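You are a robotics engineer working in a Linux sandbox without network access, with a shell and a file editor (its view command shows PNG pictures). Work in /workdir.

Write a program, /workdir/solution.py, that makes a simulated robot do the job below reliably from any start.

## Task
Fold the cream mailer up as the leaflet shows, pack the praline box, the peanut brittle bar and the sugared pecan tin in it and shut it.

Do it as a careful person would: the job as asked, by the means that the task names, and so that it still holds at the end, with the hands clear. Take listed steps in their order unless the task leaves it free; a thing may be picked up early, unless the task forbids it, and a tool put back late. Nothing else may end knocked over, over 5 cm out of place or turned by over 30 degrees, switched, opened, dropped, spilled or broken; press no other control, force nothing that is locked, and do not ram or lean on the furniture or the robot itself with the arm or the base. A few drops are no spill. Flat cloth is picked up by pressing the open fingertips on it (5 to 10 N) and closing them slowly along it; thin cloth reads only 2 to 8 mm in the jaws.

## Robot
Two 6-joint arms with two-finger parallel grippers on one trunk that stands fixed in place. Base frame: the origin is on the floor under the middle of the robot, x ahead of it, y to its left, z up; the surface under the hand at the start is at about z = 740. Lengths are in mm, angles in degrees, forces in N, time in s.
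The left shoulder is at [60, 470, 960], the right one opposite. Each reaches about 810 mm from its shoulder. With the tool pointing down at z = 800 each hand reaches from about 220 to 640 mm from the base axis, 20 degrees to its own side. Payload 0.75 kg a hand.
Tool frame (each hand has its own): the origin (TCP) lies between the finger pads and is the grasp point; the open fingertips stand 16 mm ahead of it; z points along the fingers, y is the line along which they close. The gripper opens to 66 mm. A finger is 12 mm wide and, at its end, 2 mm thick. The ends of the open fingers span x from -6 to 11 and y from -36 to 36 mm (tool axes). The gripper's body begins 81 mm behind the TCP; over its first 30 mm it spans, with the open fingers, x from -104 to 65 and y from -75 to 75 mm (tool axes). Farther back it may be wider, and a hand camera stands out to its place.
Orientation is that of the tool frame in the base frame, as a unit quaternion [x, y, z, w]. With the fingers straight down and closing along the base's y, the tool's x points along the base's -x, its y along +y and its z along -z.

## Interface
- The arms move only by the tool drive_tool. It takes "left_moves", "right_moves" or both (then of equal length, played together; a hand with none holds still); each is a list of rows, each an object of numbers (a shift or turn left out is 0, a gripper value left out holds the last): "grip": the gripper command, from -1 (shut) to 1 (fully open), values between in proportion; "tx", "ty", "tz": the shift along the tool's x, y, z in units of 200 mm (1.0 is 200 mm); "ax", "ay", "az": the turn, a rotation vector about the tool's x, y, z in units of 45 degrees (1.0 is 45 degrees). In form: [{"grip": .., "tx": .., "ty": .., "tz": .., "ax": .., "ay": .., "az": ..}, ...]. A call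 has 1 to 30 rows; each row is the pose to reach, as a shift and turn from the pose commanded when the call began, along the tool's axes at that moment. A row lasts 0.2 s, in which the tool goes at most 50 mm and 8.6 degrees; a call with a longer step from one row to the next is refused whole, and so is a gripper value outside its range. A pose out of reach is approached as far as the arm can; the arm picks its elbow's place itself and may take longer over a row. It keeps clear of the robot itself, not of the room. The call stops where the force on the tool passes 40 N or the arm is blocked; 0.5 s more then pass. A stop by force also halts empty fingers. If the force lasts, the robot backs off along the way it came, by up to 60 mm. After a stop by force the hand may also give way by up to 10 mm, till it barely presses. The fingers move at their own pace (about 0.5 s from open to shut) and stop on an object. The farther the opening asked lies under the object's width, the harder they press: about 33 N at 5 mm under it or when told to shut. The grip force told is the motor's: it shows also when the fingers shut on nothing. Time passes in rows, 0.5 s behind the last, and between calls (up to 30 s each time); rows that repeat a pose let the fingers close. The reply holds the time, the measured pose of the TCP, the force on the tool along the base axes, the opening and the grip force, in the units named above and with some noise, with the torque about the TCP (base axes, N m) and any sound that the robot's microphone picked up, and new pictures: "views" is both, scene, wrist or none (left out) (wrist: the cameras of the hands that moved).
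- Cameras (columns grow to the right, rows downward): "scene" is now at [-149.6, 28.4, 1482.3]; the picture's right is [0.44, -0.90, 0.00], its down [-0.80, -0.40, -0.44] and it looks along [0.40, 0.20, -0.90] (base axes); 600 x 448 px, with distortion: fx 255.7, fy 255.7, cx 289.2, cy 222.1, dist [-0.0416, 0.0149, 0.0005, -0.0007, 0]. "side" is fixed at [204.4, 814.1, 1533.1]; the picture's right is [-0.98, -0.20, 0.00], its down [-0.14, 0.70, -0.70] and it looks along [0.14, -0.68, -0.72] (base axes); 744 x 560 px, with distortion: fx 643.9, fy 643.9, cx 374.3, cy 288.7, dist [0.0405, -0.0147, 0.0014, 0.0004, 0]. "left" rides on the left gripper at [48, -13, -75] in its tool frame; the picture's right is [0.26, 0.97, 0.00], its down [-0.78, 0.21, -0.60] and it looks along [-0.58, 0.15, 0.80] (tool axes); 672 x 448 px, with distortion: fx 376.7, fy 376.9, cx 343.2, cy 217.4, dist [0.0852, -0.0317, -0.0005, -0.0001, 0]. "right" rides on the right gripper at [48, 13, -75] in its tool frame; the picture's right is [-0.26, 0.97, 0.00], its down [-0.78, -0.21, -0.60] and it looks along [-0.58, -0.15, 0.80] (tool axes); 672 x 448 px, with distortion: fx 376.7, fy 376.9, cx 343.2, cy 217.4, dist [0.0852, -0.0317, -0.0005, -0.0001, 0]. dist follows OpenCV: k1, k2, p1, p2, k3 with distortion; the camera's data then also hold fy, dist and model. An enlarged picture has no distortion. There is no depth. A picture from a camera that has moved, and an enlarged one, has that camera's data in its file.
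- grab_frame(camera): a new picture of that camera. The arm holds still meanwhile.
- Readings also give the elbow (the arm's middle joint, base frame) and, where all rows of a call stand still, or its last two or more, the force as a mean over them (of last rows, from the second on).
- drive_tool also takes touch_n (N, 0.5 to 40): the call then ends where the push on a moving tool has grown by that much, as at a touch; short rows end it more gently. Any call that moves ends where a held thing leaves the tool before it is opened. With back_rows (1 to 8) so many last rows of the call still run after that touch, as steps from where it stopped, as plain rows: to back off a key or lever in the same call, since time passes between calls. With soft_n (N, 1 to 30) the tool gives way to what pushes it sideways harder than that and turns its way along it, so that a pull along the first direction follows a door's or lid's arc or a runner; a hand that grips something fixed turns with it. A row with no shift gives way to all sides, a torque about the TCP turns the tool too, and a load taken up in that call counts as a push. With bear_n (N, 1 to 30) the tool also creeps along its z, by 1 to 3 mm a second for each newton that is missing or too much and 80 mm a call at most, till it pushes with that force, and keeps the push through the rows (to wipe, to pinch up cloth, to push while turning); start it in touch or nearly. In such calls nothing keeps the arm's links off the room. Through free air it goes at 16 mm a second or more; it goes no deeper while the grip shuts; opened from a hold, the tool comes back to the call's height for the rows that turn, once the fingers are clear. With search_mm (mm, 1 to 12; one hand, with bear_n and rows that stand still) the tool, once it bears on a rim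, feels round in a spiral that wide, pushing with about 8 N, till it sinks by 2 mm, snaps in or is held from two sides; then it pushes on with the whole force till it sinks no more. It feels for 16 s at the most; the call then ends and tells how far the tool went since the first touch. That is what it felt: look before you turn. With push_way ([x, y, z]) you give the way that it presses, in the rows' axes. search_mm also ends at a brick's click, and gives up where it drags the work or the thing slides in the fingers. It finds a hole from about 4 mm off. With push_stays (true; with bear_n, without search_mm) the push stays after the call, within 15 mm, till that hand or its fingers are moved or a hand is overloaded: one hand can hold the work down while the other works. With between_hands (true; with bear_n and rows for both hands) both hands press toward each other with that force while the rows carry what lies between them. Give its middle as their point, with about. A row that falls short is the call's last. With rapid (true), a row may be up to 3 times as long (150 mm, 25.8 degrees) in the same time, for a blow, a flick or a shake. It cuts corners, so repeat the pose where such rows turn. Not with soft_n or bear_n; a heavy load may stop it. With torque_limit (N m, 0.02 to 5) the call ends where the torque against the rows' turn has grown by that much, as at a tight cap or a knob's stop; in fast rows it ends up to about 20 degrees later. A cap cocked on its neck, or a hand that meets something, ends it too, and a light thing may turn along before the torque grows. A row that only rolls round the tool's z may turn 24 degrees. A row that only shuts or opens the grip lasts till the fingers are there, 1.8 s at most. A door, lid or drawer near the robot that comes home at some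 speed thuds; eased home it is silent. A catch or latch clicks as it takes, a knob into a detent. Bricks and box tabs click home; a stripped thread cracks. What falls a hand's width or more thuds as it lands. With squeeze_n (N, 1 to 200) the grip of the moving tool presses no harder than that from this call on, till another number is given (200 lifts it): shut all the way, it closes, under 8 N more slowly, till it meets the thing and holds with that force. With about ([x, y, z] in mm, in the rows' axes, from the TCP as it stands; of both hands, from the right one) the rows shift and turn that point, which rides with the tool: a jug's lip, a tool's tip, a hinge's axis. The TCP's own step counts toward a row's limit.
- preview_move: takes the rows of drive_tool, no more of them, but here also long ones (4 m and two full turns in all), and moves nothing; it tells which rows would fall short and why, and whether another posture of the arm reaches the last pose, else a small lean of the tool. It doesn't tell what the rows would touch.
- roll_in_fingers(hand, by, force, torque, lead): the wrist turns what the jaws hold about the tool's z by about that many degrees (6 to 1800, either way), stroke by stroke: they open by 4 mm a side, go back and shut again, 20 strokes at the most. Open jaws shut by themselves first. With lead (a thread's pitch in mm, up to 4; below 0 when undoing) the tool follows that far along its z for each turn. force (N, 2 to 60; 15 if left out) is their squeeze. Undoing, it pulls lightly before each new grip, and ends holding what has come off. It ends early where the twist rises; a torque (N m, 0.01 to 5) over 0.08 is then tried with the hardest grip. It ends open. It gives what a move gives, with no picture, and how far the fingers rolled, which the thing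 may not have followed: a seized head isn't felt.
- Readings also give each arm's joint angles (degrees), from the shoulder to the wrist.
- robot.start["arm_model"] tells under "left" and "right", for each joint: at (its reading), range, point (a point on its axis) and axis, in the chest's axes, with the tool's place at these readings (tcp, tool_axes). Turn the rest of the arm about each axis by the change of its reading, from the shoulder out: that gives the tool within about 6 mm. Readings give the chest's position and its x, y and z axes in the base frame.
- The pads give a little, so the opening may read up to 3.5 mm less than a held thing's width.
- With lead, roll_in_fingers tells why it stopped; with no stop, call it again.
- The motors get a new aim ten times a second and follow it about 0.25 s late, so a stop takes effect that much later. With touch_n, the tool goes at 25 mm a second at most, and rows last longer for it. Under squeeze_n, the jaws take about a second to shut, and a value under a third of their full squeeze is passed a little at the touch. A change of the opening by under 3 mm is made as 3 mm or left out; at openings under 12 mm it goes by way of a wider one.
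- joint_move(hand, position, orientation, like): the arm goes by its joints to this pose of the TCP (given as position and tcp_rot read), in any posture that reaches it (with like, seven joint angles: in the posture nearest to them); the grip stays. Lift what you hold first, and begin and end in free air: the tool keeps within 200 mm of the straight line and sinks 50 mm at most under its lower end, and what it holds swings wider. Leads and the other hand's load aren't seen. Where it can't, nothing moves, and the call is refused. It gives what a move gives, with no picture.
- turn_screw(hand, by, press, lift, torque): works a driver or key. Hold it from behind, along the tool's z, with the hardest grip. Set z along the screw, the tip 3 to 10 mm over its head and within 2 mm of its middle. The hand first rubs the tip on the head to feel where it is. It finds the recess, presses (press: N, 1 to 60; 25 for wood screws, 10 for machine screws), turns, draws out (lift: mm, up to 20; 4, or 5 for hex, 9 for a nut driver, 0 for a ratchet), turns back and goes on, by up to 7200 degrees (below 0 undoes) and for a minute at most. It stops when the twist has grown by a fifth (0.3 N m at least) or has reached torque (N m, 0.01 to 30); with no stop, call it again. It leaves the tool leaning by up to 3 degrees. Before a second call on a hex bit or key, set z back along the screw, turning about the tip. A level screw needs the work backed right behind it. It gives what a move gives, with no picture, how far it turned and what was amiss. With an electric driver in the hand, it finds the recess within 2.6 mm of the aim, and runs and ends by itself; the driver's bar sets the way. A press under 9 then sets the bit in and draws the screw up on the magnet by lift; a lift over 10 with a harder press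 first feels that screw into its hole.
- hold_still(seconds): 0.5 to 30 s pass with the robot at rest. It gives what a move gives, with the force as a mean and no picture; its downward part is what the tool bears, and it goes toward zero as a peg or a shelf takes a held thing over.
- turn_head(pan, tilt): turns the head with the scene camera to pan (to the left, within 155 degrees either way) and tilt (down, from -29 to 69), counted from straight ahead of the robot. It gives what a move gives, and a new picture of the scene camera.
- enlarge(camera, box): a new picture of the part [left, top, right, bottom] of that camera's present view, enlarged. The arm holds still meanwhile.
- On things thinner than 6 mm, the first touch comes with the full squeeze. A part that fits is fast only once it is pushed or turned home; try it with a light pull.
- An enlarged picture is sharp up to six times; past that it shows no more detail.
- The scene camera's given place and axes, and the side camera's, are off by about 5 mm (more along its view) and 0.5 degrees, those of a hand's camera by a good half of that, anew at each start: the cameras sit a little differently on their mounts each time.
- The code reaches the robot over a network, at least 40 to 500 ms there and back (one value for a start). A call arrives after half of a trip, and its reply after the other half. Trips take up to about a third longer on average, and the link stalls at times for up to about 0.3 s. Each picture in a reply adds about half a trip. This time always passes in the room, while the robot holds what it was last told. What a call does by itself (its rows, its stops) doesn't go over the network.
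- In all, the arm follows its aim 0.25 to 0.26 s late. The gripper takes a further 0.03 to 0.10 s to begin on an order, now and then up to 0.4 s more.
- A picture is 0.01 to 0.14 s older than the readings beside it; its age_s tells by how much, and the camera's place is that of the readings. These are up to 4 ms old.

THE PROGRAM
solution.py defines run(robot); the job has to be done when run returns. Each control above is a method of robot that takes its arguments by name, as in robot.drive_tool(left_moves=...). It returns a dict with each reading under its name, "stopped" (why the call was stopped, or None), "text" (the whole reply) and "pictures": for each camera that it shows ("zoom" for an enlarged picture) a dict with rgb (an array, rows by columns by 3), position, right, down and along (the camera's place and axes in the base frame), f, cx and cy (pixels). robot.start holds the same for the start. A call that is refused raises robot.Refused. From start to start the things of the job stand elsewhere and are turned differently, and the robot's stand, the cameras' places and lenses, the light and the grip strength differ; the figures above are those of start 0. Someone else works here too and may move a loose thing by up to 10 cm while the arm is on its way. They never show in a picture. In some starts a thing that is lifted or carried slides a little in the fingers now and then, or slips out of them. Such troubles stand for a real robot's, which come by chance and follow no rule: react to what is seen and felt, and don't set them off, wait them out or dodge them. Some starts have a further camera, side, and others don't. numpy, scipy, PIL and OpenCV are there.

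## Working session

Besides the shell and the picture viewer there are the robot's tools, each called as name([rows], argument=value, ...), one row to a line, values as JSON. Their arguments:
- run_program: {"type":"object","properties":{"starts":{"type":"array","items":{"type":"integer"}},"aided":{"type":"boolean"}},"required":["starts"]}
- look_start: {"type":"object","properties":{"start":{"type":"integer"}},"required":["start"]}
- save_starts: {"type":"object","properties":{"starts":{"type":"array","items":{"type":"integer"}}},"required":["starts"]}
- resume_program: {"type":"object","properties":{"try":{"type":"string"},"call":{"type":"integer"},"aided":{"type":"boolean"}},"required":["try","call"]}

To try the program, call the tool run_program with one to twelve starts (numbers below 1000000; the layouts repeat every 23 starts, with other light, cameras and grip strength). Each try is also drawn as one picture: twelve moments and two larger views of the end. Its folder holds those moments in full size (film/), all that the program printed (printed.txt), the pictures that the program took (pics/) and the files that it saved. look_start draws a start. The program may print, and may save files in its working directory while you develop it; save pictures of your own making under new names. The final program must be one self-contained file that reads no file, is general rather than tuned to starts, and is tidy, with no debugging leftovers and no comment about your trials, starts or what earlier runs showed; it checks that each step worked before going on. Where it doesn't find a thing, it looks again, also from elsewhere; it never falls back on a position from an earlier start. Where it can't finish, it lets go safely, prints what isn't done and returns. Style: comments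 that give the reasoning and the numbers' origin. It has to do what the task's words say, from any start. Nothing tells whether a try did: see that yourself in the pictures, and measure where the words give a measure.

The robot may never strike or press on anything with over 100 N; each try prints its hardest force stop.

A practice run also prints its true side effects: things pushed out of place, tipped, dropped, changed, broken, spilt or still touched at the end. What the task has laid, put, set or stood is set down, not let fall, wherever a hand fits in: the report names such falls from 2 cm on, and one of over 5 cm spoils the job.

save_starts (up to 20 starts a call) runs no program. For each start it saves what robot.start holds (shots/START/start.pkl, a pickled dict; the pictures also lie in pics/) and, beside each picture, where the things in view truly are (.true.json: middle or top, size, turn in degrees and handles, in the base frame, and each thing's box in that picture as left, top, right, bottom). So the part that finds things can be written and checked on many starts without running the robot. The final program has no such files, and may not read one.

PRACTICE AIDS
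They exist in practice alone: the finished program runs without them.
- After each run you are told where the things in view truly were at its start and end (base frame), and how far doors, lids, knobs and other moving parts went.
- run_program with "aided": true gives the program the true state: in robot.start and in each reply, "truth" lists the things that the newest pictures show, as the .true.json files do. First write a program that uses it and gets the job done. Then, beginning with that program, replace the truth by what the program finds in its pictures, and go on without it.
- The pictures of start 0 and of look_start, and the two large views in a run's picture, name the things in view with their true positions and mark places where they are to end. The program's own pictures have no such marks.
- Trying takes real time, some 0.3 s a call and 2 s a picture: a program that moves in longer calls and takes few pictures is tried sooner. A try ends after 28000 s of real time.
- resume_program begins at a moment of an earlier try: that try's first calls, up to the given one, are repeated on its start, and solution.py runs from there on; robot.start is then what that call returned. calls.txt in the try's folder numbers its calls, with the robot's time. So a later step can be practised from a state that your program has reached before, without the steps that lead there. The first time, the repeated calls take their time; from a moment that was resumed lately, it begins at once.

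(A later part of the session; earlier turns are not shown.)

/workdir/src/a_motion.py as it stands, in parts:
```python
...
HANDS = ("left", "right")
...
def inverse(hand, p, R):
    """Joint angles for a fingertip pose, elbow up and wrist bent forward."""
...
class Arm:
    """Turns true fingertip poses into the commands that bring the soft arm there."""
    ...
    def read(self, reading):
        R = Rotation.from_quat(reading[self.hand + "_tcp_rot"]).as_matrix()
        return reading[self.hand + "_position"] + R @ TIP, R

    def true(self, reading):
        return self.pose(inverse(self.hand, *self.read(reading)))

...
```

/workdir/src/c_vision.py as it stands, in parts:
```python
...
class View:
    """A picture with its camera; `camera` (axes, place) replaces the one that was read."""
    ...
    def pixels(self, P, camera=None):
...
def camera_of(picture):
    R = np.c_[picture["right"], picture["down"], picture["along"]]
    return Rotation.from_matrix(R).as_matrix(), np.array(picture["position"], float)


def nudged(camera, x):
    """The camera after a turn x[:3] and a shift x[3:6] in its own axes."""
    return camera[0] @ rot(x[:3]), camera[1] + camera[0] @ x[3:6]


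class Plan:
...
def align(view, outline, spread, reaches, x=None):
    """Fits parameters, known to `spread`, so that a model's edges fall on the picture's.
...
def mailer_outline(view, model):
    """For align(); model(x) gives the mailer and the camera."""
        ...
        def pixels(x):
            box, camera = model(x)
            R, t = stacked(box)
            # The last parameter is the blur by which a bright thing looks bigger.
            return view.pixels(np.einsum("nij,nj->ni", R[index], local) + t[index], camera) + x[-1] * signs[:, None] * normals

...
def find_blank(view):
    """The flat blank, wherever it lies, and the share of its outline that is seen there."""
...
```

run_program(starts=[4,8,13,0,21,9])

```text
start 4: the program ran to its end; ended at 157 s after 189 calls; force stops 0; side effects: none; picture: runs/058_start4/film.png
truly, at the start (base frame, mm): cream mailer middle [353.0, -24.0, 741.0], turned -94.0 degrees; praline box middle [559.0, 249.0, 748.0], turned 8.0 degrees; cream mailer inside top [357.0, -25.0, 743.0], turned -94.0 degrees; peanut brittle bar middle [391.0, -324.0, 748.0], turned 33.0 degrees; sugared pecan tin middle [629.0, -235.0, 748.0], turned 49.0 degrees; cream mailer right outer wall middle [345.0, -149.0, 741.0], turned to -0.0 degrees (shut 90.0, open 0.0); cream mailer right wall top middle [343.0, -184.0, 741.0], turned to -0.0 degrees (shut 90.0, open 0.0); cream mailer right front ear middle [273.0, -128.0, 741.0], turned to -0.0 degrees (shut 90.0, open 0.0); cream mailer right inner wall middle [341.0, -218.0, 741.0], turned to -0.0 degrees (shut 90.0, open 0.0); cream mailer right back ear middle [420.0, -138.0, 741.0], turned to 0.0 degrees (shut 90.0, open 0.0); cream mailer left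 front ear middle [287.0, 89.0, 741.0], turned to -0.0 degrees (shut 90.0, open 0.0); cream mailer front wall middle [278.0, -20.0, 741.0], turned to -0.0 degrees (shut 90.0, open 0.0); cream mailer left outer wall middle [361.0, 100.0, 741.0], turned to -0.0 degrees (shut 90.0, open 0.0); cream mailer left wall top middle [363.0, 135.0, 741.0], turned to -0.0 degrees (shut 90.0, open 0.0); cream mailer back wall middle [429.0, -29.0, 741.0], turned to -0.0 degrees (shut 90.0, open 0.0); cream mailer left inner wall middle [366.0, 169.0, 741.0], turned to -0.0 degrees (shut 90.0, open 0.0)
truly, at the end (base frame, mm): cream mailer middle [376.0, -23.0, 742.0], turned -93.0 degrees; praline box middle [559.0, 249.0, 748.0], turned 8.0 degrees; cream mailer inside top [380.0, -23.0, 743.0], turned -93.0 degrees; peanut brittle bar middle [391.0, -324.0, 748.0], turned 33.0 degrees; sugared pecan tin middle [629.0, -235.0, 748.0], turned 49.0 degrees; cream mailer right inner wall middle [365.0, -216.0, 742.0], turned to -0.0 degrees (shut 90.0, open 0.0); cream mailer right wall top middle [367.0, -183.0, 742.0], turned to 0.0 degrees (shut 90.0, open 0.0); cream mailer left inner wall middle [387.0, 171.0, 742.0], turned to -0.0 degrees (shut 90.0, open 0.0); cream mailer right outer wall middle [369.0, -148.0, 742.0], turned to 0.0 degrees (shut 90.0, open 0.0); cream mailer right front ear middle [296.0, -127.0, 742.0], turned to 0.0 degrees (shut 90.0, open 0.0); cream mailer left wall top middle [385.0, 137.0, 742.0], turned to -0.0 degrees (shut 90.0, open 0.0); cream mailer right back ear middle [443.0, -136.0, 742.0], turned to 0.0 degrees (shut 90.0, open 0.0)
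truly, parts that move: cream mailer right outer wall turns from 90 (shut) to 0 (open) degrees: -0 at the start, -0 to -0 on the way, 0 at the end; cream mailer right wall top turns from 90 (shut) to 0 (open) degrees: -0 at the start, -0 to -0 on the way, 0 at the end; cream mailer right front ear turns from 90 (shut) to 0 (open) degrees: -0 at the start, -0 to -0 on the way, 0 at the end; cream mailer right inner wall turns from 90 (shut) to 0 (open) degrees: -0 at the start, -0 to -0 on the way, -0 at the end; cream mailer right back ear turns from 90 (shut) to 0 (open) degrees: 0 at the start, 0 to 0 on the way, 0 at the end; cream mailer left front ear turns from 90 (shut) to 0 (open) degrees: -0 at the start, -0 to -0 on the way, 0 at the end; cream mailer front wall turns from 90 (shut) to 0 (open) degrees: -0 at the start, -0 to -0 on the way, 0 at the end; cream mailer left outer wall turns from 90 (shut) to 0 (open) degrees: -0 at the start, -0 to -0 on the way, 0 at the end
[355.89113815 -18.69175765 740.        ] -93.8148185133855 0.9943294338842021
left 0 -20 -45 [410.  74. 870.] [ 55.  31.  81. -20.  57. -69.] 2.0
left 10 -25 0 [448.  31. 885.] [  54.   34.   75.  -19.   50. -114.] 1.6
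skip left 10 0 0 [  43.   69.   11.    7.   93. -137.]
left 30 -10 0 [488.  68. 850.] [  37.   36.   81.   28.   40. -158.] 1.9
skip left 35 25 45 [ 33.  74.  11.  40.  94. 172.]
left 25 0 90 [427. -68. 892.] [ 50.  53.  38.  17.  70. 137.] 4.7
left 55 5 90 [441.  14. 892.] [35. 36. 86. 69. 48. 83.] 2.0
left 65 15 90 [465.  39. 875.] [29. 43. 84. 81. 59. 78.] 1.2
skip left 20 20 135 [49. 67. 11. 27. 98. 99.]
left 15 15 170 [334. -29. 887.] [53. 46. 52. 21. 80. 58.] 2.1
left 40 0 170 [299.  23. 857.] [ 52.  22. 109.  58.  28.  12.] 2.2
left 5 0 -90 [374.  94. 850.] [ 49.  31.  83.   4.  62. -43.] 2.0
right 0 -20 -45 [ 409. -117.  870.] [ 53.  25.  92. -20.  52. -70.] 1.8
right 10 -25 0 [447. -75. 885.] [  51.   28.   87.  -19.   44. -116.] 1.6
right 10 0 0 [506. -69. 852.] [  39.   52.   44.    8.   78. -142.] 1.8
right 30 -10 0 [ 487. -112.  850.] [  33.   31.   89.   32.   39. -166.] 1.9
skip right 35 25 45 [ 30.  74.  11.  40.  96. 172.]
right 25 0 90 [428.  23. 892.] [ 47.  43.  57.  19.  62. 131.] 4.8
right 55 5 90 [442. -59. 891.] [31. 32. 93. 71. 51. 77.] 1.9
right 65 15 90 [465. -83. 874.] [24. 40. 90. 80. 62. 73.] 1.2
right 20 20 135 [393.  25. 894.] [46. 58. 29. 27. 92. 92.] 2.2
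right 15 15 170 [335. -14. 887.] [50. 38. 66. 21. 75. 53.] 1.7
right 40 0 170 [300. -66. 858.] [ 47.  17. 117.  63.  29.   3.] 2.0
right 5 0 -90 [ 373. -137.  850.] [ 45.  25.  93.   4.  58. -47.] 2.1

start 8: the program ran to its end; ended at 157 s after 191 calls; force stops 0; side effects: none; picture: runs/058_start8/film.png
truly, at the start (base frame, mm): cream mailer middle [345.0, -20.0, 741.0], turned -82.0 degrees; praline box middle [389.0, 372.0, 748.0], turned 133.0 degrees; cream mailer inside top [349.0, -19.0, 743.0], turned -82.0 degrees; peanut brittle bar middle [514.0, -241.0, 748.0], turned -21.0 degrees; sugared pecan tin middle [386.0, -298.0, 748.0], turned -5.0 degrees; cream mailer left outer wall middle [327.0, 104.0, 741.0], turned to -0.0 degrees (shut 90.0, open 0.0); cream mailer right inner wall middle [373.0, -212.0, 741.0], turned to -0.0 degrees (shut 90.0, open 0.0); cream mailer left back ear middle [402.0, 99.0, 741.0], turned to 0.0 degrees (shut 90.0, open 0.0); cream mailer right wall top middle [368.0, -178.0, 741.0], turned to -0.0 degrees (shut 90.0, open 0.0); cream mailer left wall top middle [322.0, 138.0, 741.0], turned to -0.0 degrees (shut 90.0, open 0.0); cream mailer left front ear middle [256.0, 77.0, 741.0], turned to -0.0 degrees (shut 90.0, open 0.0); cream mailer right outer wall middle [363.0, -144.0, 741.0], turned to -0.0 degrees (shut 90.0, open 0.0); cream mailer left inner wall middle [317.0, 172.0, 741.0], turned to -0.0 degrees (shut 90.0, open 0.0); cream mailer back wall middle [420.0, -9.0, 741.0], turned to -0.0 degrees (shut 90.0, open 0.0); cream mailer right front ear middle [288.0, -138.0, 741.0], turned to -0.0 degrees (shut 90.0, open 0.0); cream mailer front wall middle [270.0, -31.0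, 741.0], turned to 0.0 degrees (shut 90.0, open 0.0)
truly, at the end (base frame, mm): cream mailer middle [367.0, -23.0, 742.0], turned -82.0 degrees; praline box middle [389.0, 372.0, 748.0], turned 133.0 degrees; cream mailer inside top [371.0, -23.0, 743.0], turned -82.0 degrees; peanut brittle bar middle [514.0, -241.0, 748.0], turned -21.0 degrees; sugared pecan tin middle [386.0, -298.0, 748.0], turned -5.0 degrees; cream mailer right inner wall middle [394.0, -215.0, 742.0], turned to 0.0 degrees (shut 90.0, open 0.0); cream mailer left inner wall middle [340.0, 169.0, 742.0], turned to -0.0 degrees (shut 90.0, open 0.0); cream mailer right wall top middle [390.0, -182.0, 742.0], turned to 0.0 degrees (shut 90.0, open 0.0); cream mailer right front ear middle [309.0, -141.0, 742.0], turned to 0.0 degrees (shut 90.0, open 0.0); cream mailer right outer wall middle [385.0, -147.0, 742.0], turned to 0.0 degrees (shut 90.0, open 0.0); cream mailer left wall top middle [345.0, 135.0, 742.0], turned to -0.0 degrees (shut 90.0, open 0.0)
truly, parts that move: cream mailer left outer wall turns from 90 (shut) to 0 (open) degrees: -0 at the start, -0 to -0 on the way, 0 at the end; cream mailer right inner wall turns from 90 (shut) to 0 (open) degrees: -0 at the start, -0 to -0 on the way, 0 at the end; cream mailer left back ear turns from 90 (shut) to 0 (open) degrees: 0 at the start, 0 to 0 on the way, 0 at the end; cream mailer right wall top turns from 90 (shut) to 0 (open) degrees: -0 at the start, -0 to -0 on the way, 0 at the end; cream mailer left wall top turns from 90 (shut) to 0 (open) degrees: -0 at the start, -0 to -0 on the way, -0 at the end; cream mailer left front ear turns from 90 (shut) to 0 (open) degrees: -0 at the start, -0 to -0 on the way, 0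 at the end; cream mailer right outer wall turns from 90 (shut) to 0 (open) degrees: -0 at the start, -0 to 0.1 on the way, 0 at the end; cream mailer left inner wall turns from 90 (shut) to 0 (open) degrees: -0 at the start, -0 to -0 on the way, -0 at the end
[339.02997909 -22.16097225 740.        ] -82.47879192523457 0.9884086451660835
left 0 -20 -45 [393.  80. 869.] [ 57.  29.  86. -20.  56. -66.] 1.9
left 10 -25 0 [431.  37. 885.] [  55.   31.   80.  -20.   48. -112.] 1.6
left 10 0 0 [490.  31. 852.] [  43.   58.   33.    7.   82. -137.] 1.8
left 30 -10 0 [471.  73. 850.] [  38.   33.   86.   29.   38. -159.] 2.1
skip left 35 25 45 [ 34.  74.  11.  40.  94. 172.]
left 25 0 90 [410. -63. 892.] [ 51.  48.  48.  17.  65. 137.] 4.7
left 55 5 90 [424.  19. 892.] [36. 33. 91. 72. 47. 80.] 2.0
left 65 15 90 [448.  44. 875.] [29. 40. 89. 83. 58. 75.] 1.2
skip left 20 20 135 [ 50.  67.  11.  27.  98. 100.]
left 15 15 170 [316. -24. 887.] [54. 42. 59. 21. 77. 58.] 2.2
left 40 0 170 [282.  28. 857.] [ 53.  19. 113.  60.  26.  10.] 2.0
left 5 0 -90 [357. 100. 850.] [ 50.  28.  88.   4.  60. -42.] 2.1
right 0 -20 -45 [ 393. -113.  869.] [ 55.  24.  94. -21.  52. -67.] 2.0
right 10 -25 0 [431. -70. 885.] [  53.   27.   88.  -20.   44. -113.] 1.5
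right 10 0 0 [490. -64. 852.] [  41.   50.   49.    8.   75. -141.] 1.8
right 30 -10 0 [ 471. -107.  850.] [  35.   30.   92.   32.   37. -165.] 1.8
skip right 35 25 45 [ 31.  74.  11.  40.  95. 172.]
right 25 0 90 [411.  30. 892.] [ 49.  41.  60.  19.  60. 132.] 4.7
right 55 5 90 [425. -52. 892.] [33. 30. 96. 72. 49. 76.] 2.1
right 65 15 90 [448. -77. 875.] [26. 38. 93. 82. 60. 72.] 1.2
right 20 20 135 [375.  32. 894.] [48. 54. 37. 27. 88. 92.] 2.0
right 15 15 170 [317.  -8. 887.] [52. 36. 69. 22. 73. 54.] 1.7
right 40 0 170 [282. -61. 857.] [ 50.  16. 119.  64.  27.   4.] 1.9
right 5 0 -90 [ 356. -132.  850.] [ 47.  24.  95.   4.  57. -45.] 2.1

start 13: the program ran to its end; ended at 157 s after 183 calls; force stops 0; side effects: none; picture: runs/058_start13/film.png
truly, at the start (base frame, mm): cream mailer middle [370.0, 71.0, 741.0], turned -88.0 degrees; praline box middle [413.0, 461.0, 748.0], turned 78.0 degrees; cream mailer inside top [374.0, 71.0, 743.0], turned -88.0 degrees; peanut brittle bar middle [644.0, -88.0, 748.0], turned -5.0 degrees; sugared pecan tin middle [520.0, -260.0, 748.0], turned -15.0 degrees; cream mailer left outer wall middle [365.0, 196.0, 741.0], turned to -0.0 degrees (shut 90.0, open 0.0); cream mailer left wall top middle [363.0, 231.0, 741.0], turned to -0.0 degrees (shut 90.0, open 0.0); cream mailer left back ear middle [439.0, 183.0, 741.0], turned to 0.0 degrees (shut 90.0, open 0.0); cream mailer right outer wall middle [375.0, -54.0, 741.0], turned to -0.0 degrees (shut 90.0, open 0.0); cream mailer right wall top middle [377.0, -89.0, 741.0], turned to -0.0 degrees (shut 90.0, open 0.0); cream mailer right front ear middle [301.0, -41.0, 741.0], turned to -0.0 degrees (shut 90.0, open 0.0); cream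 mailer left inner wall middle [362.0, 265.0, 741.0], turned to -0.0 degrees (shut 90.0, open 0.0); cream mailer right inner wall middle [378.0, -122.0, 741.0], turned to -0.0 degrees (shut 90.0, open 0.0); cream mailer left front ear middle [292.0, 177.0, 741.0], turned to -0.0 degrees (shut 90.0, open 0.0); cream mailer right back ear middle [448.0, -35.0, 741.0], turned to 0.0 degrees (shut 90.0, open 0.0); cream mailer left lid wing middle [514.0, 182.0, 741.0], turned to 0.0 degrees (shut 90.0, open 0.0)
truly, at the end (base frame, mm): cream mailer middle [399.0, 68.0, 742.0], turned -88.0 degrees; praline box middle [413.0, 461.0, 748.0], turned 78.0 degrees; cream mailer inside top [403.0, 68.0, 743.0], turned -88.0 degrees; peanut brittle bar middle [644.0, -88.0, 748.0], turned -5.0 degrees; sugared pecan tin middle [520.0, -260.0, 748.0], turned -15.0 degrees; cream mailer left inner wall middle [393.0, 262.0, 742.0], turned to 0.0 degrees (shut 90.0, open 0.0); cream mailer left wall top middle [394.0, 228.0, 742.0], turned to 0.0 degrees (shut 90.0, open 0.0); cream mailer left front ear middle [322.0, 175.0, 742.0], turned to 0.0 degrees (shut 90.0, open 0.0); cream mailer left outer wall middle [395.0, 193.0, 742.0], turned to 0.0 degrees (shut 90.0, open 0.0); cream mailer left back ear middle [469.0, 179.0, 742.0], turned to 0.0 degrees (shut 90.0, open 0.0); cream mailer right inner wall middle [405.0, -125.0, 742.0], turned to 0.0 degrees (shut 90.0, open 0.0)
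truly, parts that move: cream mailer left outer wall turns from 90 (shut) to 0 (open) degrees: -0 at the start, -0 to 0.1 on the way, 0 at the end; cream mailer left wall top turns from 90 (shut) to 0 (open) degrees: -0 at the start, -0 to -0 on the way, 0 at the end; cream mailer left back ear turns from 90 (shut) to 0 (open) degrees: 0 at the start, 0 to 0 on the way, 0 at the end; cream mailer right outer wall turns from 90 (shut) to 0 (open) degrees: -0 at the start, -0 to -0 on the way, 0 at the end; cream mailer right wall top turns from 90 (shut) to 0 (open) degrees: -0 at the start, -0 to -0 on the way, 0 at the end; cream mailer right front ear turns from 90 (shut) to 0 (open) degrees: -0 at the start, -0 to -0 on the way, 0 at the end; cream mailer left inner wall turns from 90 (shut) to 0 (open) degrees: -0 at the start, -0 to -0 on the way, 0 at the end; cream mailer right inner wall turns from 90 (shut) to 0 (open) degrees: -0 at the start, -0 to -0 on the way, 0 at the end
[373.3156663  75.6006966 740.       ] -87.34263187717937 1.0004157056903171
left 0 -20 -45 [428. 173. 869.] [ 46.  20. 100. -20.  47. -76.] 1.8
left 10 -25 0 [465. 130. 885.] [  45.   23.   95.  -17.   39. -123.] 1.7
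left 10 0 0 [524. 124. 852.] [  34.   47.   54.    9.   73. -148.] 1.8
skip left 30 -10 0 [  26.   29.   93.   35.   41. -172.]
skip left 35 25 45 [ 25.  74.  11.  40.  99. 168.]
left 25 0 90 [445.  32. 892.] [ 42.  37.  69.  22.  59. 123.] 4.5
left 55 5 90 [458. 114. 892.] [24. 30. 96. 69. 56. 73.] 2.0
left 65 15 90 [482. 138. 875.] [17. 39. 91. 76. 67. 71.] 1.3
left 20 20 135 [409.  31. 894.] [41. 47. 50. 27. 85. 83.] 2.0
left 15 15 170 [352.  71. 886.] [45. 32. 78. 22. 72. 46.] 1.6
left 40 0 170 [317. 123. 857.] [ 39.  13. 123.  65.  34.  -6.] 2.2
left 5 0 -90 [392. 193. 850.] [ 38.  21.  99.   5.  56. -54.] 2.2
right 0 -20 -45 [427. -17. 870.] [ 57.  43.  60. -18.  67. -70.] 2.2
right 10 -25 0 [464.  25. 885.] [  56.   47.   52.  -17.   60. -116.] 1.7
skip right 10 0 0 [  45.   70.   11.    7.   92. -134.]
right 30 -10 0 [504. -12. 850.] [  41.   45.   63.   22.   47. -149.] 1.8
skip right 35 25 45 [ 36.  74.  11.  40.  92. 172.]
skip right 25 0 90 [ 52.  68.  11.  15.  81. 143.]
right 55 5 90 [458.  41. 892.] [39. 44. 69. 64. 48. 94.] 4.2
right 65 15 90 [481.  16. 875.] [33. 50. 69. 78. 56. 87.] 1.4
skip right 20 20 135 [ 51.  68.  11.  27.  96. 100.]
skip right 15 15 170 [55. 67. 11. 21. 97. 67.]
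right 40 0 170 [318.  32. 857.] [54. 30. 95. 48. 30. 25.] 1.9
right 5 0 -90 [392. -37. 850.] [ 52.  42.  64.   3.  71. -39.] 1.9

start 0: the program ran to its end; ended at 144 s after 187 calls; force stops 0; side effects: none; picture: runs/058_start0/film.png
truly, at the start (base frame, mm): cream mailer middle [423.0, 87.0, 741.0], turned 103.0 degrees; praline box middle [403.0, 437.0, 748.0], turned 63.0 degrees; cream mailer inside top [419.0, 86.0, 743.0], turned 103.0 degrees; peanut brittle bar middle [350.0, -135.0, 748.0], turned -164.0 degrees; sugared pecan tin middle [234.0, -153.0, 748.0], turned -90.0 degrees; cream mailer left back ear middle [375.0, -35.0, 741.0], turned to 0.0 degrees (shut 90.0, open 0.0); cream mailer left lid wing middle [301.0, -48.0, 741.0], turned to 0.0 degrees (shut 90.0, open 0.0); cream mailer left outer wall middle [450.0, -35.0, 741.0], turned to -0.0 degrees (shut 90.0, open 0.0); cream mailer left wall top middle [458.0, -69.0, 741.0], turned to -0.0 degrees (shut 90.0, open 0.0); cream mailer back wall middle [349.0, 70.0, 741.0], turned to -0.0 degrees (shut 90.0, open 0.0); cream mailer lid middle [277.0, 54.0, 741.0], turned to -0.0 degrees (shut 90.0, open 0.0); cream mailer left inner wall middle [465.0, -102.0, 741.0], turned to -0.0 degrees (shut 90.0, open 0.0); cream mailer right outer wall middle [396.0, 209.0, 741.0], turned to -0.0 degrees (shut 90.0, open 0.0); cream mailer right back ear middle [327.0, 177.0, 741.0], turned to 0.0 degrees (shut 90.0, open 0.0); cream mailer right wall top middle [388.0, 243.0, 741.0], turned to -0.0 degrees (shut 90.0, open 0.0); cream mailer right inner wall middle [381.0, 276.0, 741.0], turned to -0.0 degrees (shut 90.0, open 0.0)
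truly, at the end (base frame, mm): cream mailer middle [449.0, 77.0, 742.0], turned 101.0 degrees; praline box middle [403.0, 437.0, 748.0], turned 63.0 degrees; cream mailer inside top [445.0, 76.0, 743.0], turned 101.0 degrees; peanut brittle bar middle [350.0, -135.0, 748.0], turned -164.0 degrees; sugared pecan tin middle [234.0, -153.0, 748.0], turned -90.0 degrees; cream mailer right inner wall middle [410.0, 267.0, 742.0], turned to -0.0 degrees (shut 90.0, open 0.0); cream mailer right wall top middle [417.0, 234.0, 742.0], turned to 0.0 degrees (shut 90.0, open 0.0); cream mailer right outer wall middle [424.0, 200.0, 742.0], turned to 0.0 degrees (shut 90.0, open 0.0); cream mailer right back ear middle [355.0, 169.0, 742.0], turned to 0.2 degrees (shut 90.0, open 0.0); cream mailer right lid wing middle [283.0, 150.0, 742.0], turned to 0.1 degrees (shut 90.0, open 0.0); cream mailer right front ear middle [500.0, 199.0, 742.0], turned to 0.0 degrees (shut 90.0, open 0.0)
truly, parts that move: cream mailer left back ear turns from 90 (shut) to 0 (open) degrees: 0 at the start, 0 to 0.1 on the way, 0.1 at the end; cream mailer left lid wing turns from 90 (shut) to 0 (open) degrees: 0 at the start, 0 to 0 on the way, 0 at the end; cream mailer left outer wall turns from 90 (shut) to 0 (open) degrees: -0 at the start, -0 to -0 on the way, 0 at the end; cream mailer left wall top turns from 90 (shut) to 0 (open) degrees: -0 at the start, -0 to -0 on the way, 0 at the end; cream mailer back wall turns from 90 (shut) to 0 (open) degrees: -0 at the start, -0 to -0 on the way, -0 at the end; cream mailer lid turns from 90 (shut) to 0 (open) degrees: -0 at the start, -0 to -0 on the way, 0 at the end; cream mailer left inner wall turns from 90 (shut) to 0 (open) degrees: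 -0 at the start, -0 to -0 on the way, 0 at the end; cream mailer right outer wall turns from 90 (shut) to 0 (open) degrees: -0 at the start, -0 to -0 on the way, 0 at the end
[422.20422454  81.40572514 740.        ] 102.78288220003941 0.8540866387700744
left 0 -20 -45 [388. 168. 869.] [ 51.  17. 106. -21.  47. -69.] 1.8
left 10 -25 0 [426. 125. 885.] [  49.   19.  101.  -20.   38. -116.] 1.4
left 10 0 0 [485. 119. 852.] [  37.   40.   67.    9.   67. -146.] 1.5
skip left 30 -10 0 [  29.   24.  101.   37.   37. -172.]
left 35 25 45 [516.  81. 850.] [ 27.  64.  30.  40.  91. 163.] 4.8
left 25 0 90 [405.  25. 892.] [ 45.  32.  77.  21.  54. 125.] 1.8
left 55 5 90 [419. 107. 892.] [ 27.  26. 104.  73.  52.  69.] 1.8
left 65 15 90 [443. 132. 875.] [ 19.  34. 101.  80.  64.  67.] 1.1
left 20 20 135 [369.  24. 894.] [45. 41. 62. 28. 79. 84.] 1.9
left 15 15 170 [311.  64. 886.] [49. 27. 85. 22. 68. 48.] 1.3
left 40 0 170 [277. 116. 857.] [ 44.  10. 129.  69.  29.  -7.] 1.8
left 5 0 -90 [351. 188. 850.] [ 43.  17. 106.   5.  53. -50.] 2.2
right 0 -20 -45 [387. -24. 870.] [ 61.  37.  71. -20.  63. -65.] 2.0
right 10 -25 0 [425.  18. 885.] [  59.   40.   64.  -20.   56. -110.] 1.4
skip right 10 0 0 [  47.   69.   11.    7.   92. -132.]
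right 30 -10 0 [465. -19. 850.] [  43.   38.   76.   24.   40. -149.] 1.7
skip right 35 25 45 [ 38.  74.  11.  40.  91. 172.]
skip right 25 0 90 [ 55.  67.  11.  14.  81. 145.]
right 55 5 90 [419.  35. 892.] [42. 38. 81. 69. 44. 88.] 3.9
right 65 15 90 [443.  10. 875.] [35. 44. 81. 83. 54. 80.] 1.2
skip right 20 20 135 [ 54.  68.  11.  27.  96. 103.]
right 15 15 170 [312.  79. 887.] [58. 57. 30. 20. 88. 66.] 2.0
right 40 0 170 [277.  27. 858.] [ 58.  26. 102.  51.  26.  24.] 2.3
right 5 0 -90 [351. -44. 850.] [ 55.  36.  75.   3.  65. -37.] 1.8

start 21: the program ran to its end; ended at 167 s after 141 calls; force stops 0; side effects: none; picture: runs/058_start21/film.png
truly, at the start (base frame, mm): cream mailer middle [298.0, -169.0, 741.0], turned -127.0 degrees; praline box middle [295.0, 252.0, 748.0], turned 66.0 degrees; cream mailer inside top [301.0, -172.0, 743.0], turned -127.0 degrees; peanut brittle bar middle [411.0, -469.0, 748.0], turned 98.0 degrees; sugared pecan tin middle [281.0, -463.0, 748.0], turned 180.0 degrees; cream mailer left front ear middle [306.0, -38.0, 741.0], turned to -0.0 degrees (shut 90.0, open 0.0); cream mailer front wall middle [238.0, -123.0, 741.0], turned to 0.0 degrees (shut 90.0, open 0.0); cream mailer left outer wall middle [374.0, -70.0, 741.0], turned to -0.0 degrees (shut 90.0, open 0.0); cream mailer left wall top middle [395.0, -42.0, 741.0], turned to -0.0 degrees (shut 90.0, open 0.0); cream mailer left inner wall middle [416.0, -15.0, 741.0], turned to -0.0 degrees (shut 90.0, open 0.0); cream mailer left back ear middle [423.0, -128.0, 741.0], turned to 0.0 degrees (shut 90.0, open 0.0); cream mailer back wall middle [358.0, -215.0, 741.0], turned to -0.0 degrees (shut 90.0, open 0.0); cream mailer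 right back ear middle [290.0, -301.0, 741.0], turned to 0.0 degrees (shut 90.0, open 0.0); cream mailer right lid wing middle [352.0, -343.0, 741.0], turned to 0.0 degrees (shut 90.0, open 0.0); cream mailer right outer wall middle [222.0, -268.0, 741.0], turned to -0.0 degrees (shut 90.0, open 0.0); cream mailer left lid wing middle [480.0, -177.0, 741.0], turned to 0.0 degrees (shut 90.0, open 0.0)
truly, at the end (base frame, mm): cream mailer middle [317.0, -148.0, 742.0], turned -127.0 degrees; praline box middle [295.0, 252.0, 748.0], turned 66.0 degrees; cream mailer inside top [320.0, -151.0, 743.0], turned -127.0 degrees; peanut brittle bar middle [411.0, -469.0, 748.0], turned 98.0 degrees; sugared pecan tin middle [281.0, -463.0, 748.0], turned 180.0 degrees; cream mailer right lid wing middle [372.0, -321.0, 742.0], turned to 0.0 degrees (shut 90.0, open 0.0); cream mailer right inner wall middle [200.0, -303.0, 742.0], turned to 0.0 degrees (shut 90.0, open 0.0); cream mailer right back ear middle [310.0, -280.0, 742.0], turned to 0.0 degrees (shut 90.0, open 0.0); cream mailer right wall top middle [220.0, -276.0, 742.0], turned to -0.0 degrees (shut 90.0, open 0.0); cream mailer right outer wall middle [241.0, -248.0, 742.0], turned to 0.1 degrees (shut 90.0, open 0.0); cream mailer lid middle [436.0, -238.0, 742.0], turned to -0.0 degrees (shut 90.0, open 0.0); cream mailer tuck flap middle [492.0, -280.0, 741.0], turned to 0.0 degrees (shut 90.0, open 0.0); cream mailer right front ear middle [192.0, -191.0, 742.0], turned to 0.0 degrees (shut 90.0, open 0.0); cream mailer back wall middle [377.0, -194.0, 742.0], turned to -0.0 degrees (shut 90.0, open 0.0); cream mailer front wall middle [256.0, -103.0, 742.0], turned to 0.1 degrees (shut 90.0, open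 0.0)
truly, parts that move: cream mailer left front ear turns from 90 (shut) to 0 (open) degrees: -0 at the start, -0 to -0 on the way, 0 at the end; cream mailer front wall turns from 90 (shut) to 0 (open) degrees: 0 at the start, 0 to 0.1 on the way, 0.1 at the end; cream mailer left outer wall turns from 90 (shut) to 0 (open) degrees: -0 at the start, -0 to 0.1 on the way, 0 at the end; cream mailer left wall top turns from 90 (shut) to 0 (open) degrees: -0 at the start, -0 to -0 on the way, 0 at the end; cream mailer left inner wall turns from 90 (shut) to 0 (open) degrees: -0 at the start, -0 to -0 on the way, 0 at the end; cream mailer left back ear turns from 90 (shut) to 0 (open) degrees: 0 at the start, 0 to 0 on the way, 0 at the end; cream mailer back wall turns from 90 (shut) to 0 (open) degrees: -0 at the start, -0 to -0 on the way, -0 at the end; cream mailer right back ear turns from 90 (shut) to 0 (open) degrees: 0 at the start, 0 to 0 on the way, 0 at the end
[ 297.40843938 -167.73771299  740.        ] -127.77341226826869 0.9723453360275256
skip left 0 -20 -45 [ 70.  68.  11. -19.  93. -65.]
skip left 10 -25 0 [  69.   68.   11.  -19.   83. -110.]
skip left 10 0 0 [  57.   70.   11.    5.   90. -122.]
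left 30 -10 0 [ 420. -105.  850.] [  55.   53.   48.   12.   49. -128.] 2.7
skip left 35 25 45 [  48.   75.   11.   39.   84. -172.]
skip left 25 0 90 [ 64.  68.  11.  11.  78. 154.]
left 55 5 90 [ 374. -159.  892.] [ 54.  51.  57.  56.  39. 112.] 4.8
left 65 15 90 [ 397. -135.  875.] [49. 53. 63. 80. 44. 94.] 2.2
skip left 20 20 135 [ 62.  69.  11.  26.  91. 110.]
skip left 15 15 170 [67. 68. 11. 19. 92. 77.]
left 40 0 170 [ 231. -151.  857.] [70. 41. 74. 27. 29. 59.] 2.8
left 5 0 -90 [306. -79. 850.] [ 65.  59.  31.   2.  86. -25.] 2.8
touch left hand would fall short: row 5, 6 (row 5: joint 2 at its end (1 is at the shoulder); short by 7.0 mm and 0.0 degrees; no clear posture reaches the last pose from here; it does with the tool turned by [-10.0, -11.0, -3.0] degrees about the base axes)
touch left hand would fall short: row 5, 6 (row 5: joint 2 at its end (1 is at the shoulder); short by 7.0 mm and 0.0 degrees; no clear posture reaches the last pose from here; it does with the tool turned by [-11.0, -10.0, 2.0] degrees about the base axes)
right 0 -20 -45 [ 342. -292.  870.] [ 41.  -3. 133. -22.  37. -76.] 2.1
right 10 -25 0 [ 380. -249.  885.] [  40.   -0.  128.  -18.   28. -124.] 2.3
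right 10 0 0 [ 439. -243.  852.] [  27.   21.  100.   11.   55. -159.] 2.2
right 30 -10 0 [ 420. -286.  850.] [ 14.  11. 123.  46.  38. 161.] 5.8
right 35 25 45 [ 471. -206.  850.] [ 17.  40.  77.  39.  79. 141.] 2.6
right 25 0 90 [ 361. -149.  893.] [ 37.  12. 109.  28.  47. 110.] 2.3
right 55 5 90 [ 374. -232.  892.] [ 11.  14. 124.  69.  60.  55.] 2.5
right 65 15 90 [ 398. -256.  875.] [  3.  26. 118.  72.  73.  55.] 2.0
right 20 20 135 [ 324. -147.  894.] [37. 19. 99. 29. 69. 69.] 2.5
right 15 15 170 [ 266. -187.  887.] [ 41.   7. 116.  24.  61.  37.] 2.2
right 40 0 170 [ 231. -240.  858.] [ 28.  -7. 151.  70.  37. -23.] 2.6
right 5 0 -90 [ 305. -312.  850.] [ 30.  -0. 131.   6.  47. -64.] 2.9

start 9: the program ran to its end; ended at 108 s after 129 calls; force stops 1, the hardest at 40 N; side effects: none; picture: runs/058_start9/film.png
truly, at the start (base frame, mm): cream mailer middle [379.0, -192.0, 741.0], turned -64.0 degrees; praline box middle [528.0, 174.0, 748.0], turned -74.0 degrees; cream mailer inside top [383.0, -190.0, 743.0], turned -64.0 degrees; peanut brittle bar middle [637.0, -479.0, 748.0], turned 50.0 degrees; sugared pecan tin middle [351.0, -407.0, 748.0], turned 122.0 degrees; cream mailer left inner wall middle [293.0, -18.0, 741.0], turned to -0.0 degrees (shut 90.0, open 0.0); cream mailer left wall top middle [308.0, -48.0, 741.0], turned to -0.0 degrees (shut 90.0, open 0.0); cream mailer left outer wall middle [324.0, -80.0, 741.0], turned to -0.0 degrees (shut 90.0, open 0.0); cream mailer left back ear middle [397.0, -61.0, 741.0], turned to 0.0 degrees (shut 90.0, open 0.0); cream mailer left front ear middle [265.0, -127.0, 741.0], turned to -0.0 degrees (shut 90.0, open 0.0); cream mailer left lid wing middle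 [466.0, -32.0, 741.0], turned to 0.0 degrees (shut 90.0, open 0.0); cream mailer back wall middle [447.0, -158.0, 741.0], turned to -0.0 degrees (shut 90.0, open 0.0); cream mailer front wall middle [311.0, -225.0, 741.0], turned to 0.0 degrees (shut 90.0, open 0.0); cream mailer lid middle [513.0, -126.0, 741.0], turned to -0.0 degrees (shut 90.0, open 0.0); cream mailer right front ear middle [361.0, -322.0, 741.0], turned to -0.0 degrees (shut 90.0, open 0.0); cream mailer right outer wall middle [434.0, -304.0, 741.0], turned to -0.0 degrees (shut 90.0, open 0.0)
truly, at the end (base frame, mm): cream mailer middle [399.0, -169.0, 742.0], turned -63.0 degrees; praline box middle [528.0, 174.0, 748.0], turned -74.0 degrees; cream mailer inside top [402.0, -167.0, 743.0], turned -63.0 degrees; peanut brittle bar middle [637.0, -479.0, 748.0], turned 50.0 degrees; sugared pecan tin middle [351.0, -407.0, 748.0], turned 122.0 degrees; cream mailer right front ear middle [381.0, -299.0, 742.0], turned to 0.0 degrees (shut 90.0, open 0.0); cream mailer right inner wall middle [485.0, -342.0, 742.0], turned to 0.0 degrees (shut 90.0, open 0.0); cream mailer right wall top middle [470.0, -312.0, 742.0], turned to 0.0 degrees (shut 90.0, open 0.0); cream mailer right outer wall middle [455.0, -281.0, 742.0], turned to 0.2 degrees (shut 90.0, open 0.0); cream mailer front wall middle [332.0, -202.0, 742.0], turned to 0.1 degrees (shut 90.0, open 0.0); cream mailer right back ear middle [514.0, -233.0, 742.0], turned to 0.0 degrees (shut 90.0, open 0.0); cream mailer left front ear middle [284.0, -104.0, 742.0], turned to 0.0 degrees (shut 90.0, open 0.0)
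truly, parts that move: cream mailer left inner wall turns from 90 (shut) to 0 (open) degrees: -0 at the start, -0 to -0 on the way, -0 at the end; cream mailer left wall top turns from 90 (shut) to 0 (open) degrees: -0 at the start, -0 to -0 on the way, -0 at the end; cream mailer left outer wall turns from 90 (shut) to 0 (open) degrees: -0 at the start, -0 to -0 on the way, 0 at the end; cream mailer left back ear turns from 90 (shut) to 0 (open) degrees: 0 at the start, 0 to 0 on the way, 0 at the end; cream mailer left front ear turns from 90 (shut) to 0 (open) degrees: -0 at the start, -0 to -0 on the way, 0 at the end; cream mailer left lid wing turns from 90 (shut) to 0 (open) degrees: 0 at the start, 0 to 0 on the way, 0 at the end; cream mailer back wall turns from 90 (shut) to 0 (open) degrees: -0 at the start, -0 to -0 on the way, -0 at the end; cream mailer front wall turns from 90 (shut) to 0 (open) degrees: 0 at the start, 0 to 0.1 on the way, 0.1 at the end
[ 379.39156617 -186.89493882  740.        ] -63.30716105913284 0.994660346218405
skip left 0 -20 -45 [ 62.  69.  11. -18.  90. -73.]
skip left 10 -25 0 [  60.   68.   11.  -17.   80. -117.]
skip left 10 0 0 [  50.   71.   11.    6.   90. -129.]
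skip left 30 -10 0 [  47.   72.   11.   14.   69. -132.]
skip left 35 25 45 [  42.   75.   11.   40.   88. -172.]
skip left 25 0 90 [ 57.  69.  11.  14.  79. 147.]
left 55 5 90 [ 460. -131.  892.] [ 46.  61.  36.  51.  51. 116.] 2.6
left 65 15 90 [ 483. -106.  875.] [ 40.  64.  40.  69.  54. 107.] 1.3
skip left 20 20 135 [ 55.  69.  11.  27.  94. 103.]
skip left 15 15 170 [59. 68. 11. 20. 95. 70.]
left 40 0 170 [ 318. -122.  857.] [60. 43. 70. 34. 36. 45.] 1.8
skip left 5 0 -90 [ 57.  69.  11.   3.  96. -33.]
touch left hand would fall short: row 5, 6 (row 5: joint 2 at its end (1 is at the shoulder); short by 7.0 mm and 0.0 degrees; no clear posture reaches the last pose from here; it does with the tool turned by [-10.0, -11.0, -3.0] degrees about the base axes)
touch left hand would fall short: row 5, 6 (row 5: joint 2 at its end (1 is at the shoulder); short by 7.0 mm and 0.0 degrees; no clear posture reaches the last pose from here; it does with the tool turned by [-11.0, -10.0, 2.0] degrees about the base axes)
right 0 -20 -45 [ 428. -262.  870.] [ 36.  11. 114. -18.  40. -85.] 1.8
right 10 -25 0 [ 466. -220.  885.] [  35.   14.  109.  -12.   32. -134.] 1.6
right 10 0 0 [ 525. -214.  852.] [  25.   37.   73.   10.   66. -158.] 1.7
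skip right 30 -10 0 [ 15.  25. 101.  39.  44. 171.]
right 35 25 45 [ 557. -177.  850.] [ 17.  65.  29.  39.  98. 156.] 4.9
right 25 0 90 [ 447. -121.  892.] [ 33.  26.  87.  25.  55. 111.] 2.1
right 55 5 90 [ 460. -203.  892.] [ 12.  27. 103.  66.  63.  66.] 1.7
right 65 15 90 [ 484. -228.  875.] [ 6. 37. 95. 70. 74. 67.] 1.2
right 20 20 135 [ 411. -120.  894.] [33. 35. 73. 27. 80. 72.] 1.8
right 15 15 170 [ 354. -159.  887.] [36. 21. 94. 22. 69. 35.] 1.4
right 40 0 170 [ 319. -212.  857.] [ 25.   7. 133.  64.  41. -18.] 1.8
right 5 0 -90 [ 393. -282.  850.] [ 28.  14. 111.   6.  53. -66.] 2.1
touch the arm was stopped: stopped in row 2 (right hand): the force on the tool passed its limit at 40 N (the readings are from after the stop); the commanded pose is now the measured one
```

```bash
cd /workdir; ls runs | tail -7
```

```text
057_start4
058_start0
058_start13
058_start21
058_start4
058_start8
058_start9
```

```bash
cd /workdir; cat >> src/c_vision.py <<'E'


# ------------------------------------------------------------------ where the hands truly are

def finger_edges():
    """Points on the open fingers' outline as a hand camera sees it, and their ways (tool axes).

    The lines are fitted to the hand cameras' pictures; d is the distance behind the tip.
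    """
    points, ways = [], []
    for s in (-1, 1):
        for d in range(2, 34, 2):
            points += [(-4.9 - 0.34 * d, s * (33 + 0.09 * d), -d), (5.1 + 0.21 * d, s * (33.6 + 0.43 * d), -d)]
            ways += [(0.34 * s, -0.09, s), (0.21 * s, 0.43, -s)]
        points += [(x, s * 33, 0) for x in np.linspace(-3.5, 3.5, 8)]
        ways += [(s, 0, 0)] * 8
    return np.array(points), np.array(ways)


def find_mount(view):
    """The hand camera's axes and place from the fingertips; view.camera holds their first guess."""
    points, ways = finger_edges()
    view.light = np.minimum(view.rgb[..., 0] / 180, 0.6)       # wood and card count alike here

    def outline(x):
        camera = nudged(view.camera, x)
        way = view.pixels(points + ways, camera) - view.pixels(points, camera)
        normals = way[:, ::-1] * [1, -1] / np.linalg.norm(way, axis=1)[:, None]
        return lambda x: view.pixels(points, nudged(view.camera, x)), normals, -np.ones(len(points))

    x, _, found, _ = align(view, outline, [0.2, 0.2, 0.2, 2.5, 2.5, 4], (40, 24, 12, 6, 4))
    return nudged(view.camera, x), found / len(points)
E
cat > exp/t3.py <<'E'
import sys,time,glob; sys.path.insert(0,'/workdir/tmp')
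from v import *
import pickle,json
np.set_printoptions(precision=2,suppress=True,linewidth=200)
def load(f):
    D=pickle.load(open(f,'rb')); st=D['start']; n=int(f.split('start')[1].split('/')[0])
    T={t['name']:t for t in json.load(open(f'shots/{n%23}/pics/000_scene.true.json'))['things']}['cream mailer']
    b,_=find_blank(View(D['close'])); A={h:Arm(h,st) for h in HANDS}; S=[]; mounts={}
    for h in HANDS:
        p,R=A[h].read(st); c=camera_of(st['pictures'][h]); v=View(st['pictures'][h],(R.T@c[0],R.T@(c[1]-p))); mounts[h],q=find_mount(v)
    for h,tag,r,pic in [(h,'start',st,st['pictures'][h]) for h in HANDS]+D['shots']:
        p,R=A[h].read(r); m=mounts[h]; v=View(pic)
        # tool pose correction in tool axes about the fingertips
        def model(x):
            q,Q=nudged((R,p),x)[::-1]; return b,(Q@m[0],q+Q@m[1])
        x,C,f,s=align(v,mailer_outline(v,model),[3,3,5,12,12,12,.5],(60,40,24,12,6,4,4))
        S.append(dict(h=h,tag=tag,q=inverse(h,p,R),pose=nudged((R,p),x),C=C[:6,:6],f=f,s=s,x=x))
    return D,b,T,S,A
if __name__=='__main__':
    out={}
    for f in sorted(glob.glob('runs/058*/cal.pkl')):
        D,b,T,S,A=load(f); out[f]=(b,T,S,D['touch'],A)
        if 'start4' in f:
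            for s in S: print(s['h'],s['tag'],s['x'],round(s['f']),s['s'],np.sqrt(np.diag(s['C'])))
    pickle.dump(out,open('tmp/cal.pkl','wb'))
E
cat src/a_motion.py src/b_mailer.py src/c_vision.py > tmp/v.py; time python3 exp/t3.py
```

```text
left start [ 1.56  0.17  0.38  1.02  2.88  3.63 -0.22] 115 117 [0.21 0.14 0.1  0.67 1.37 0.95]
right start [-1.36 -0.08  5.21  1.37 13.04  4.47 -0.24] 96 96 [0.24 0.23 0.09 0.96 1.4  1.1 ]
left (0, -20, -45) [-0.72 -0.96 -0.46  0.43 -1.55  0.14 -0.1 ] 51 52 [0.11 0.13 0.08 0.45 0.46 0.44]
left (10, -25, 0) [-1.77  0.06 -0.5  -0.84 -3.88 -0.07  0.58] 71 82 [0.19 0.23 0.1  0.64 0.72 0.41]
left (30, -10, 0) [-1.43  0.75 -0.29  2.34 -2.34 -2.01  0.03] 65 66 [0.15 0.18 0.1  0.49 0.49 0.37]
left (25, 0, 90) [-0.16  2.02  0.12 -3.81 -0.82 -5.68  0.16] 50 50 [0.18 0.24 0.07 0.77 0.67 0.38]
left (55, 5, 90) [ 0.58  0.82 -0.25 -0.69 -5.44 -7.06 -0.  ] 85 86 [0.13 0.23 0.12 0.94 0.65 0.34]
left (65, 15, 90) [ 0.67  0.9   0.01  0.71 -5.32 -6.94 -0.29] 88 98 [0.1  0.17 0.12 0.67 0.53 0.29]
left (15, 15, 170) [ 1.4   0.67  0.05 -1.51  1.81 -3.08  0.22] 49 55 [0.17 0.41 0.14 1.13 0.93 0.42]
left (40, 0, 170) [ 1.14 -0.73 -0.45 -5.14  1.53 -4.09  0.23] 41 41 [0.47 0.19 0.36 0.7  2.51 0.82]
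left (5, 0, -90) [-0.15 -0.95 -0.33 -0.25 -0.35 -0.46 -0.86] 50 52 [0.22 0.24 0.1  0.56 0.41 1.15]
right (0, -20, -45) [  1.04  -1.72   5.12 -22.74  -8.49  -0.71  -0.03] 36 36 [0.83 0.87 0.62 4.48 2.96 2.92]
right (10, -25, 0) [  1.1    0.3    5.95 -13.01 -25.32  -0.02   0.39] 63 64 [0.16 0.18 0.09 0.53 0.66 0.38]
right (10, 0, 0) [  1.56   0.61   5.32 -11.36 -25.32   5.16  -0.36] 64 66 [0.12 0.15 0.07 0.35 0.45 0.3 ]
right (30, -10, 0) [  1.28   2.02   5.62 -12.43 -19.63  10.59  -0.01] 60 61 [0.19 0.22 0.12 0.57 0.61 0.34]
right (25, 0, 90) [-0.35  2.16  5.41 21.64 -8.09  8.16 -0.08] 55 55 [0.28 0.42 0.1  1.19 0.94 0.37]
right (55, 5, 90) [-1.81  0.83  5.42 13.57 -6.27 17.39 -0.26] 80 81 [0.25 0.24 0.14 0.98 1.12 0.52]
right (65, 15, 90) [-1.97  0.98  5.12  8.53 -6.27 19.86 -0.46] 79 80 [0.25 0.21 0.15 0.92 1.14 0.73]
right (20, 20, 135) [-2.53  1.91  4.29 20.25  8.15 10.7  -0.11] 48 49 [0.56 0.39 0.29 1.15 1.75 0.93]
right (15, 15, 170) [-1.79  0.16  5.28 11.87 24.61  9.87 -0.09] 55 59 [0.13 0.35 0.1  0.97 0.6  0.4 ]
right (40, 0, 170) [-0.25 -1.32  5.85  9.63 19.84 12.25 -0.27] 36 36 [0.38 0.64 0.27 2.39 1.58 2.3 ]
right (5, 0, -90) [  0.38  -0.98   6.09 -29.07  11.84   2.78  -0.7 ] 45 45 [0.17 0.28 0.22 0.97 0.55 0.6 ]
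real	0m7.712s
user	0m7.687s
sys	0m0.135s
```

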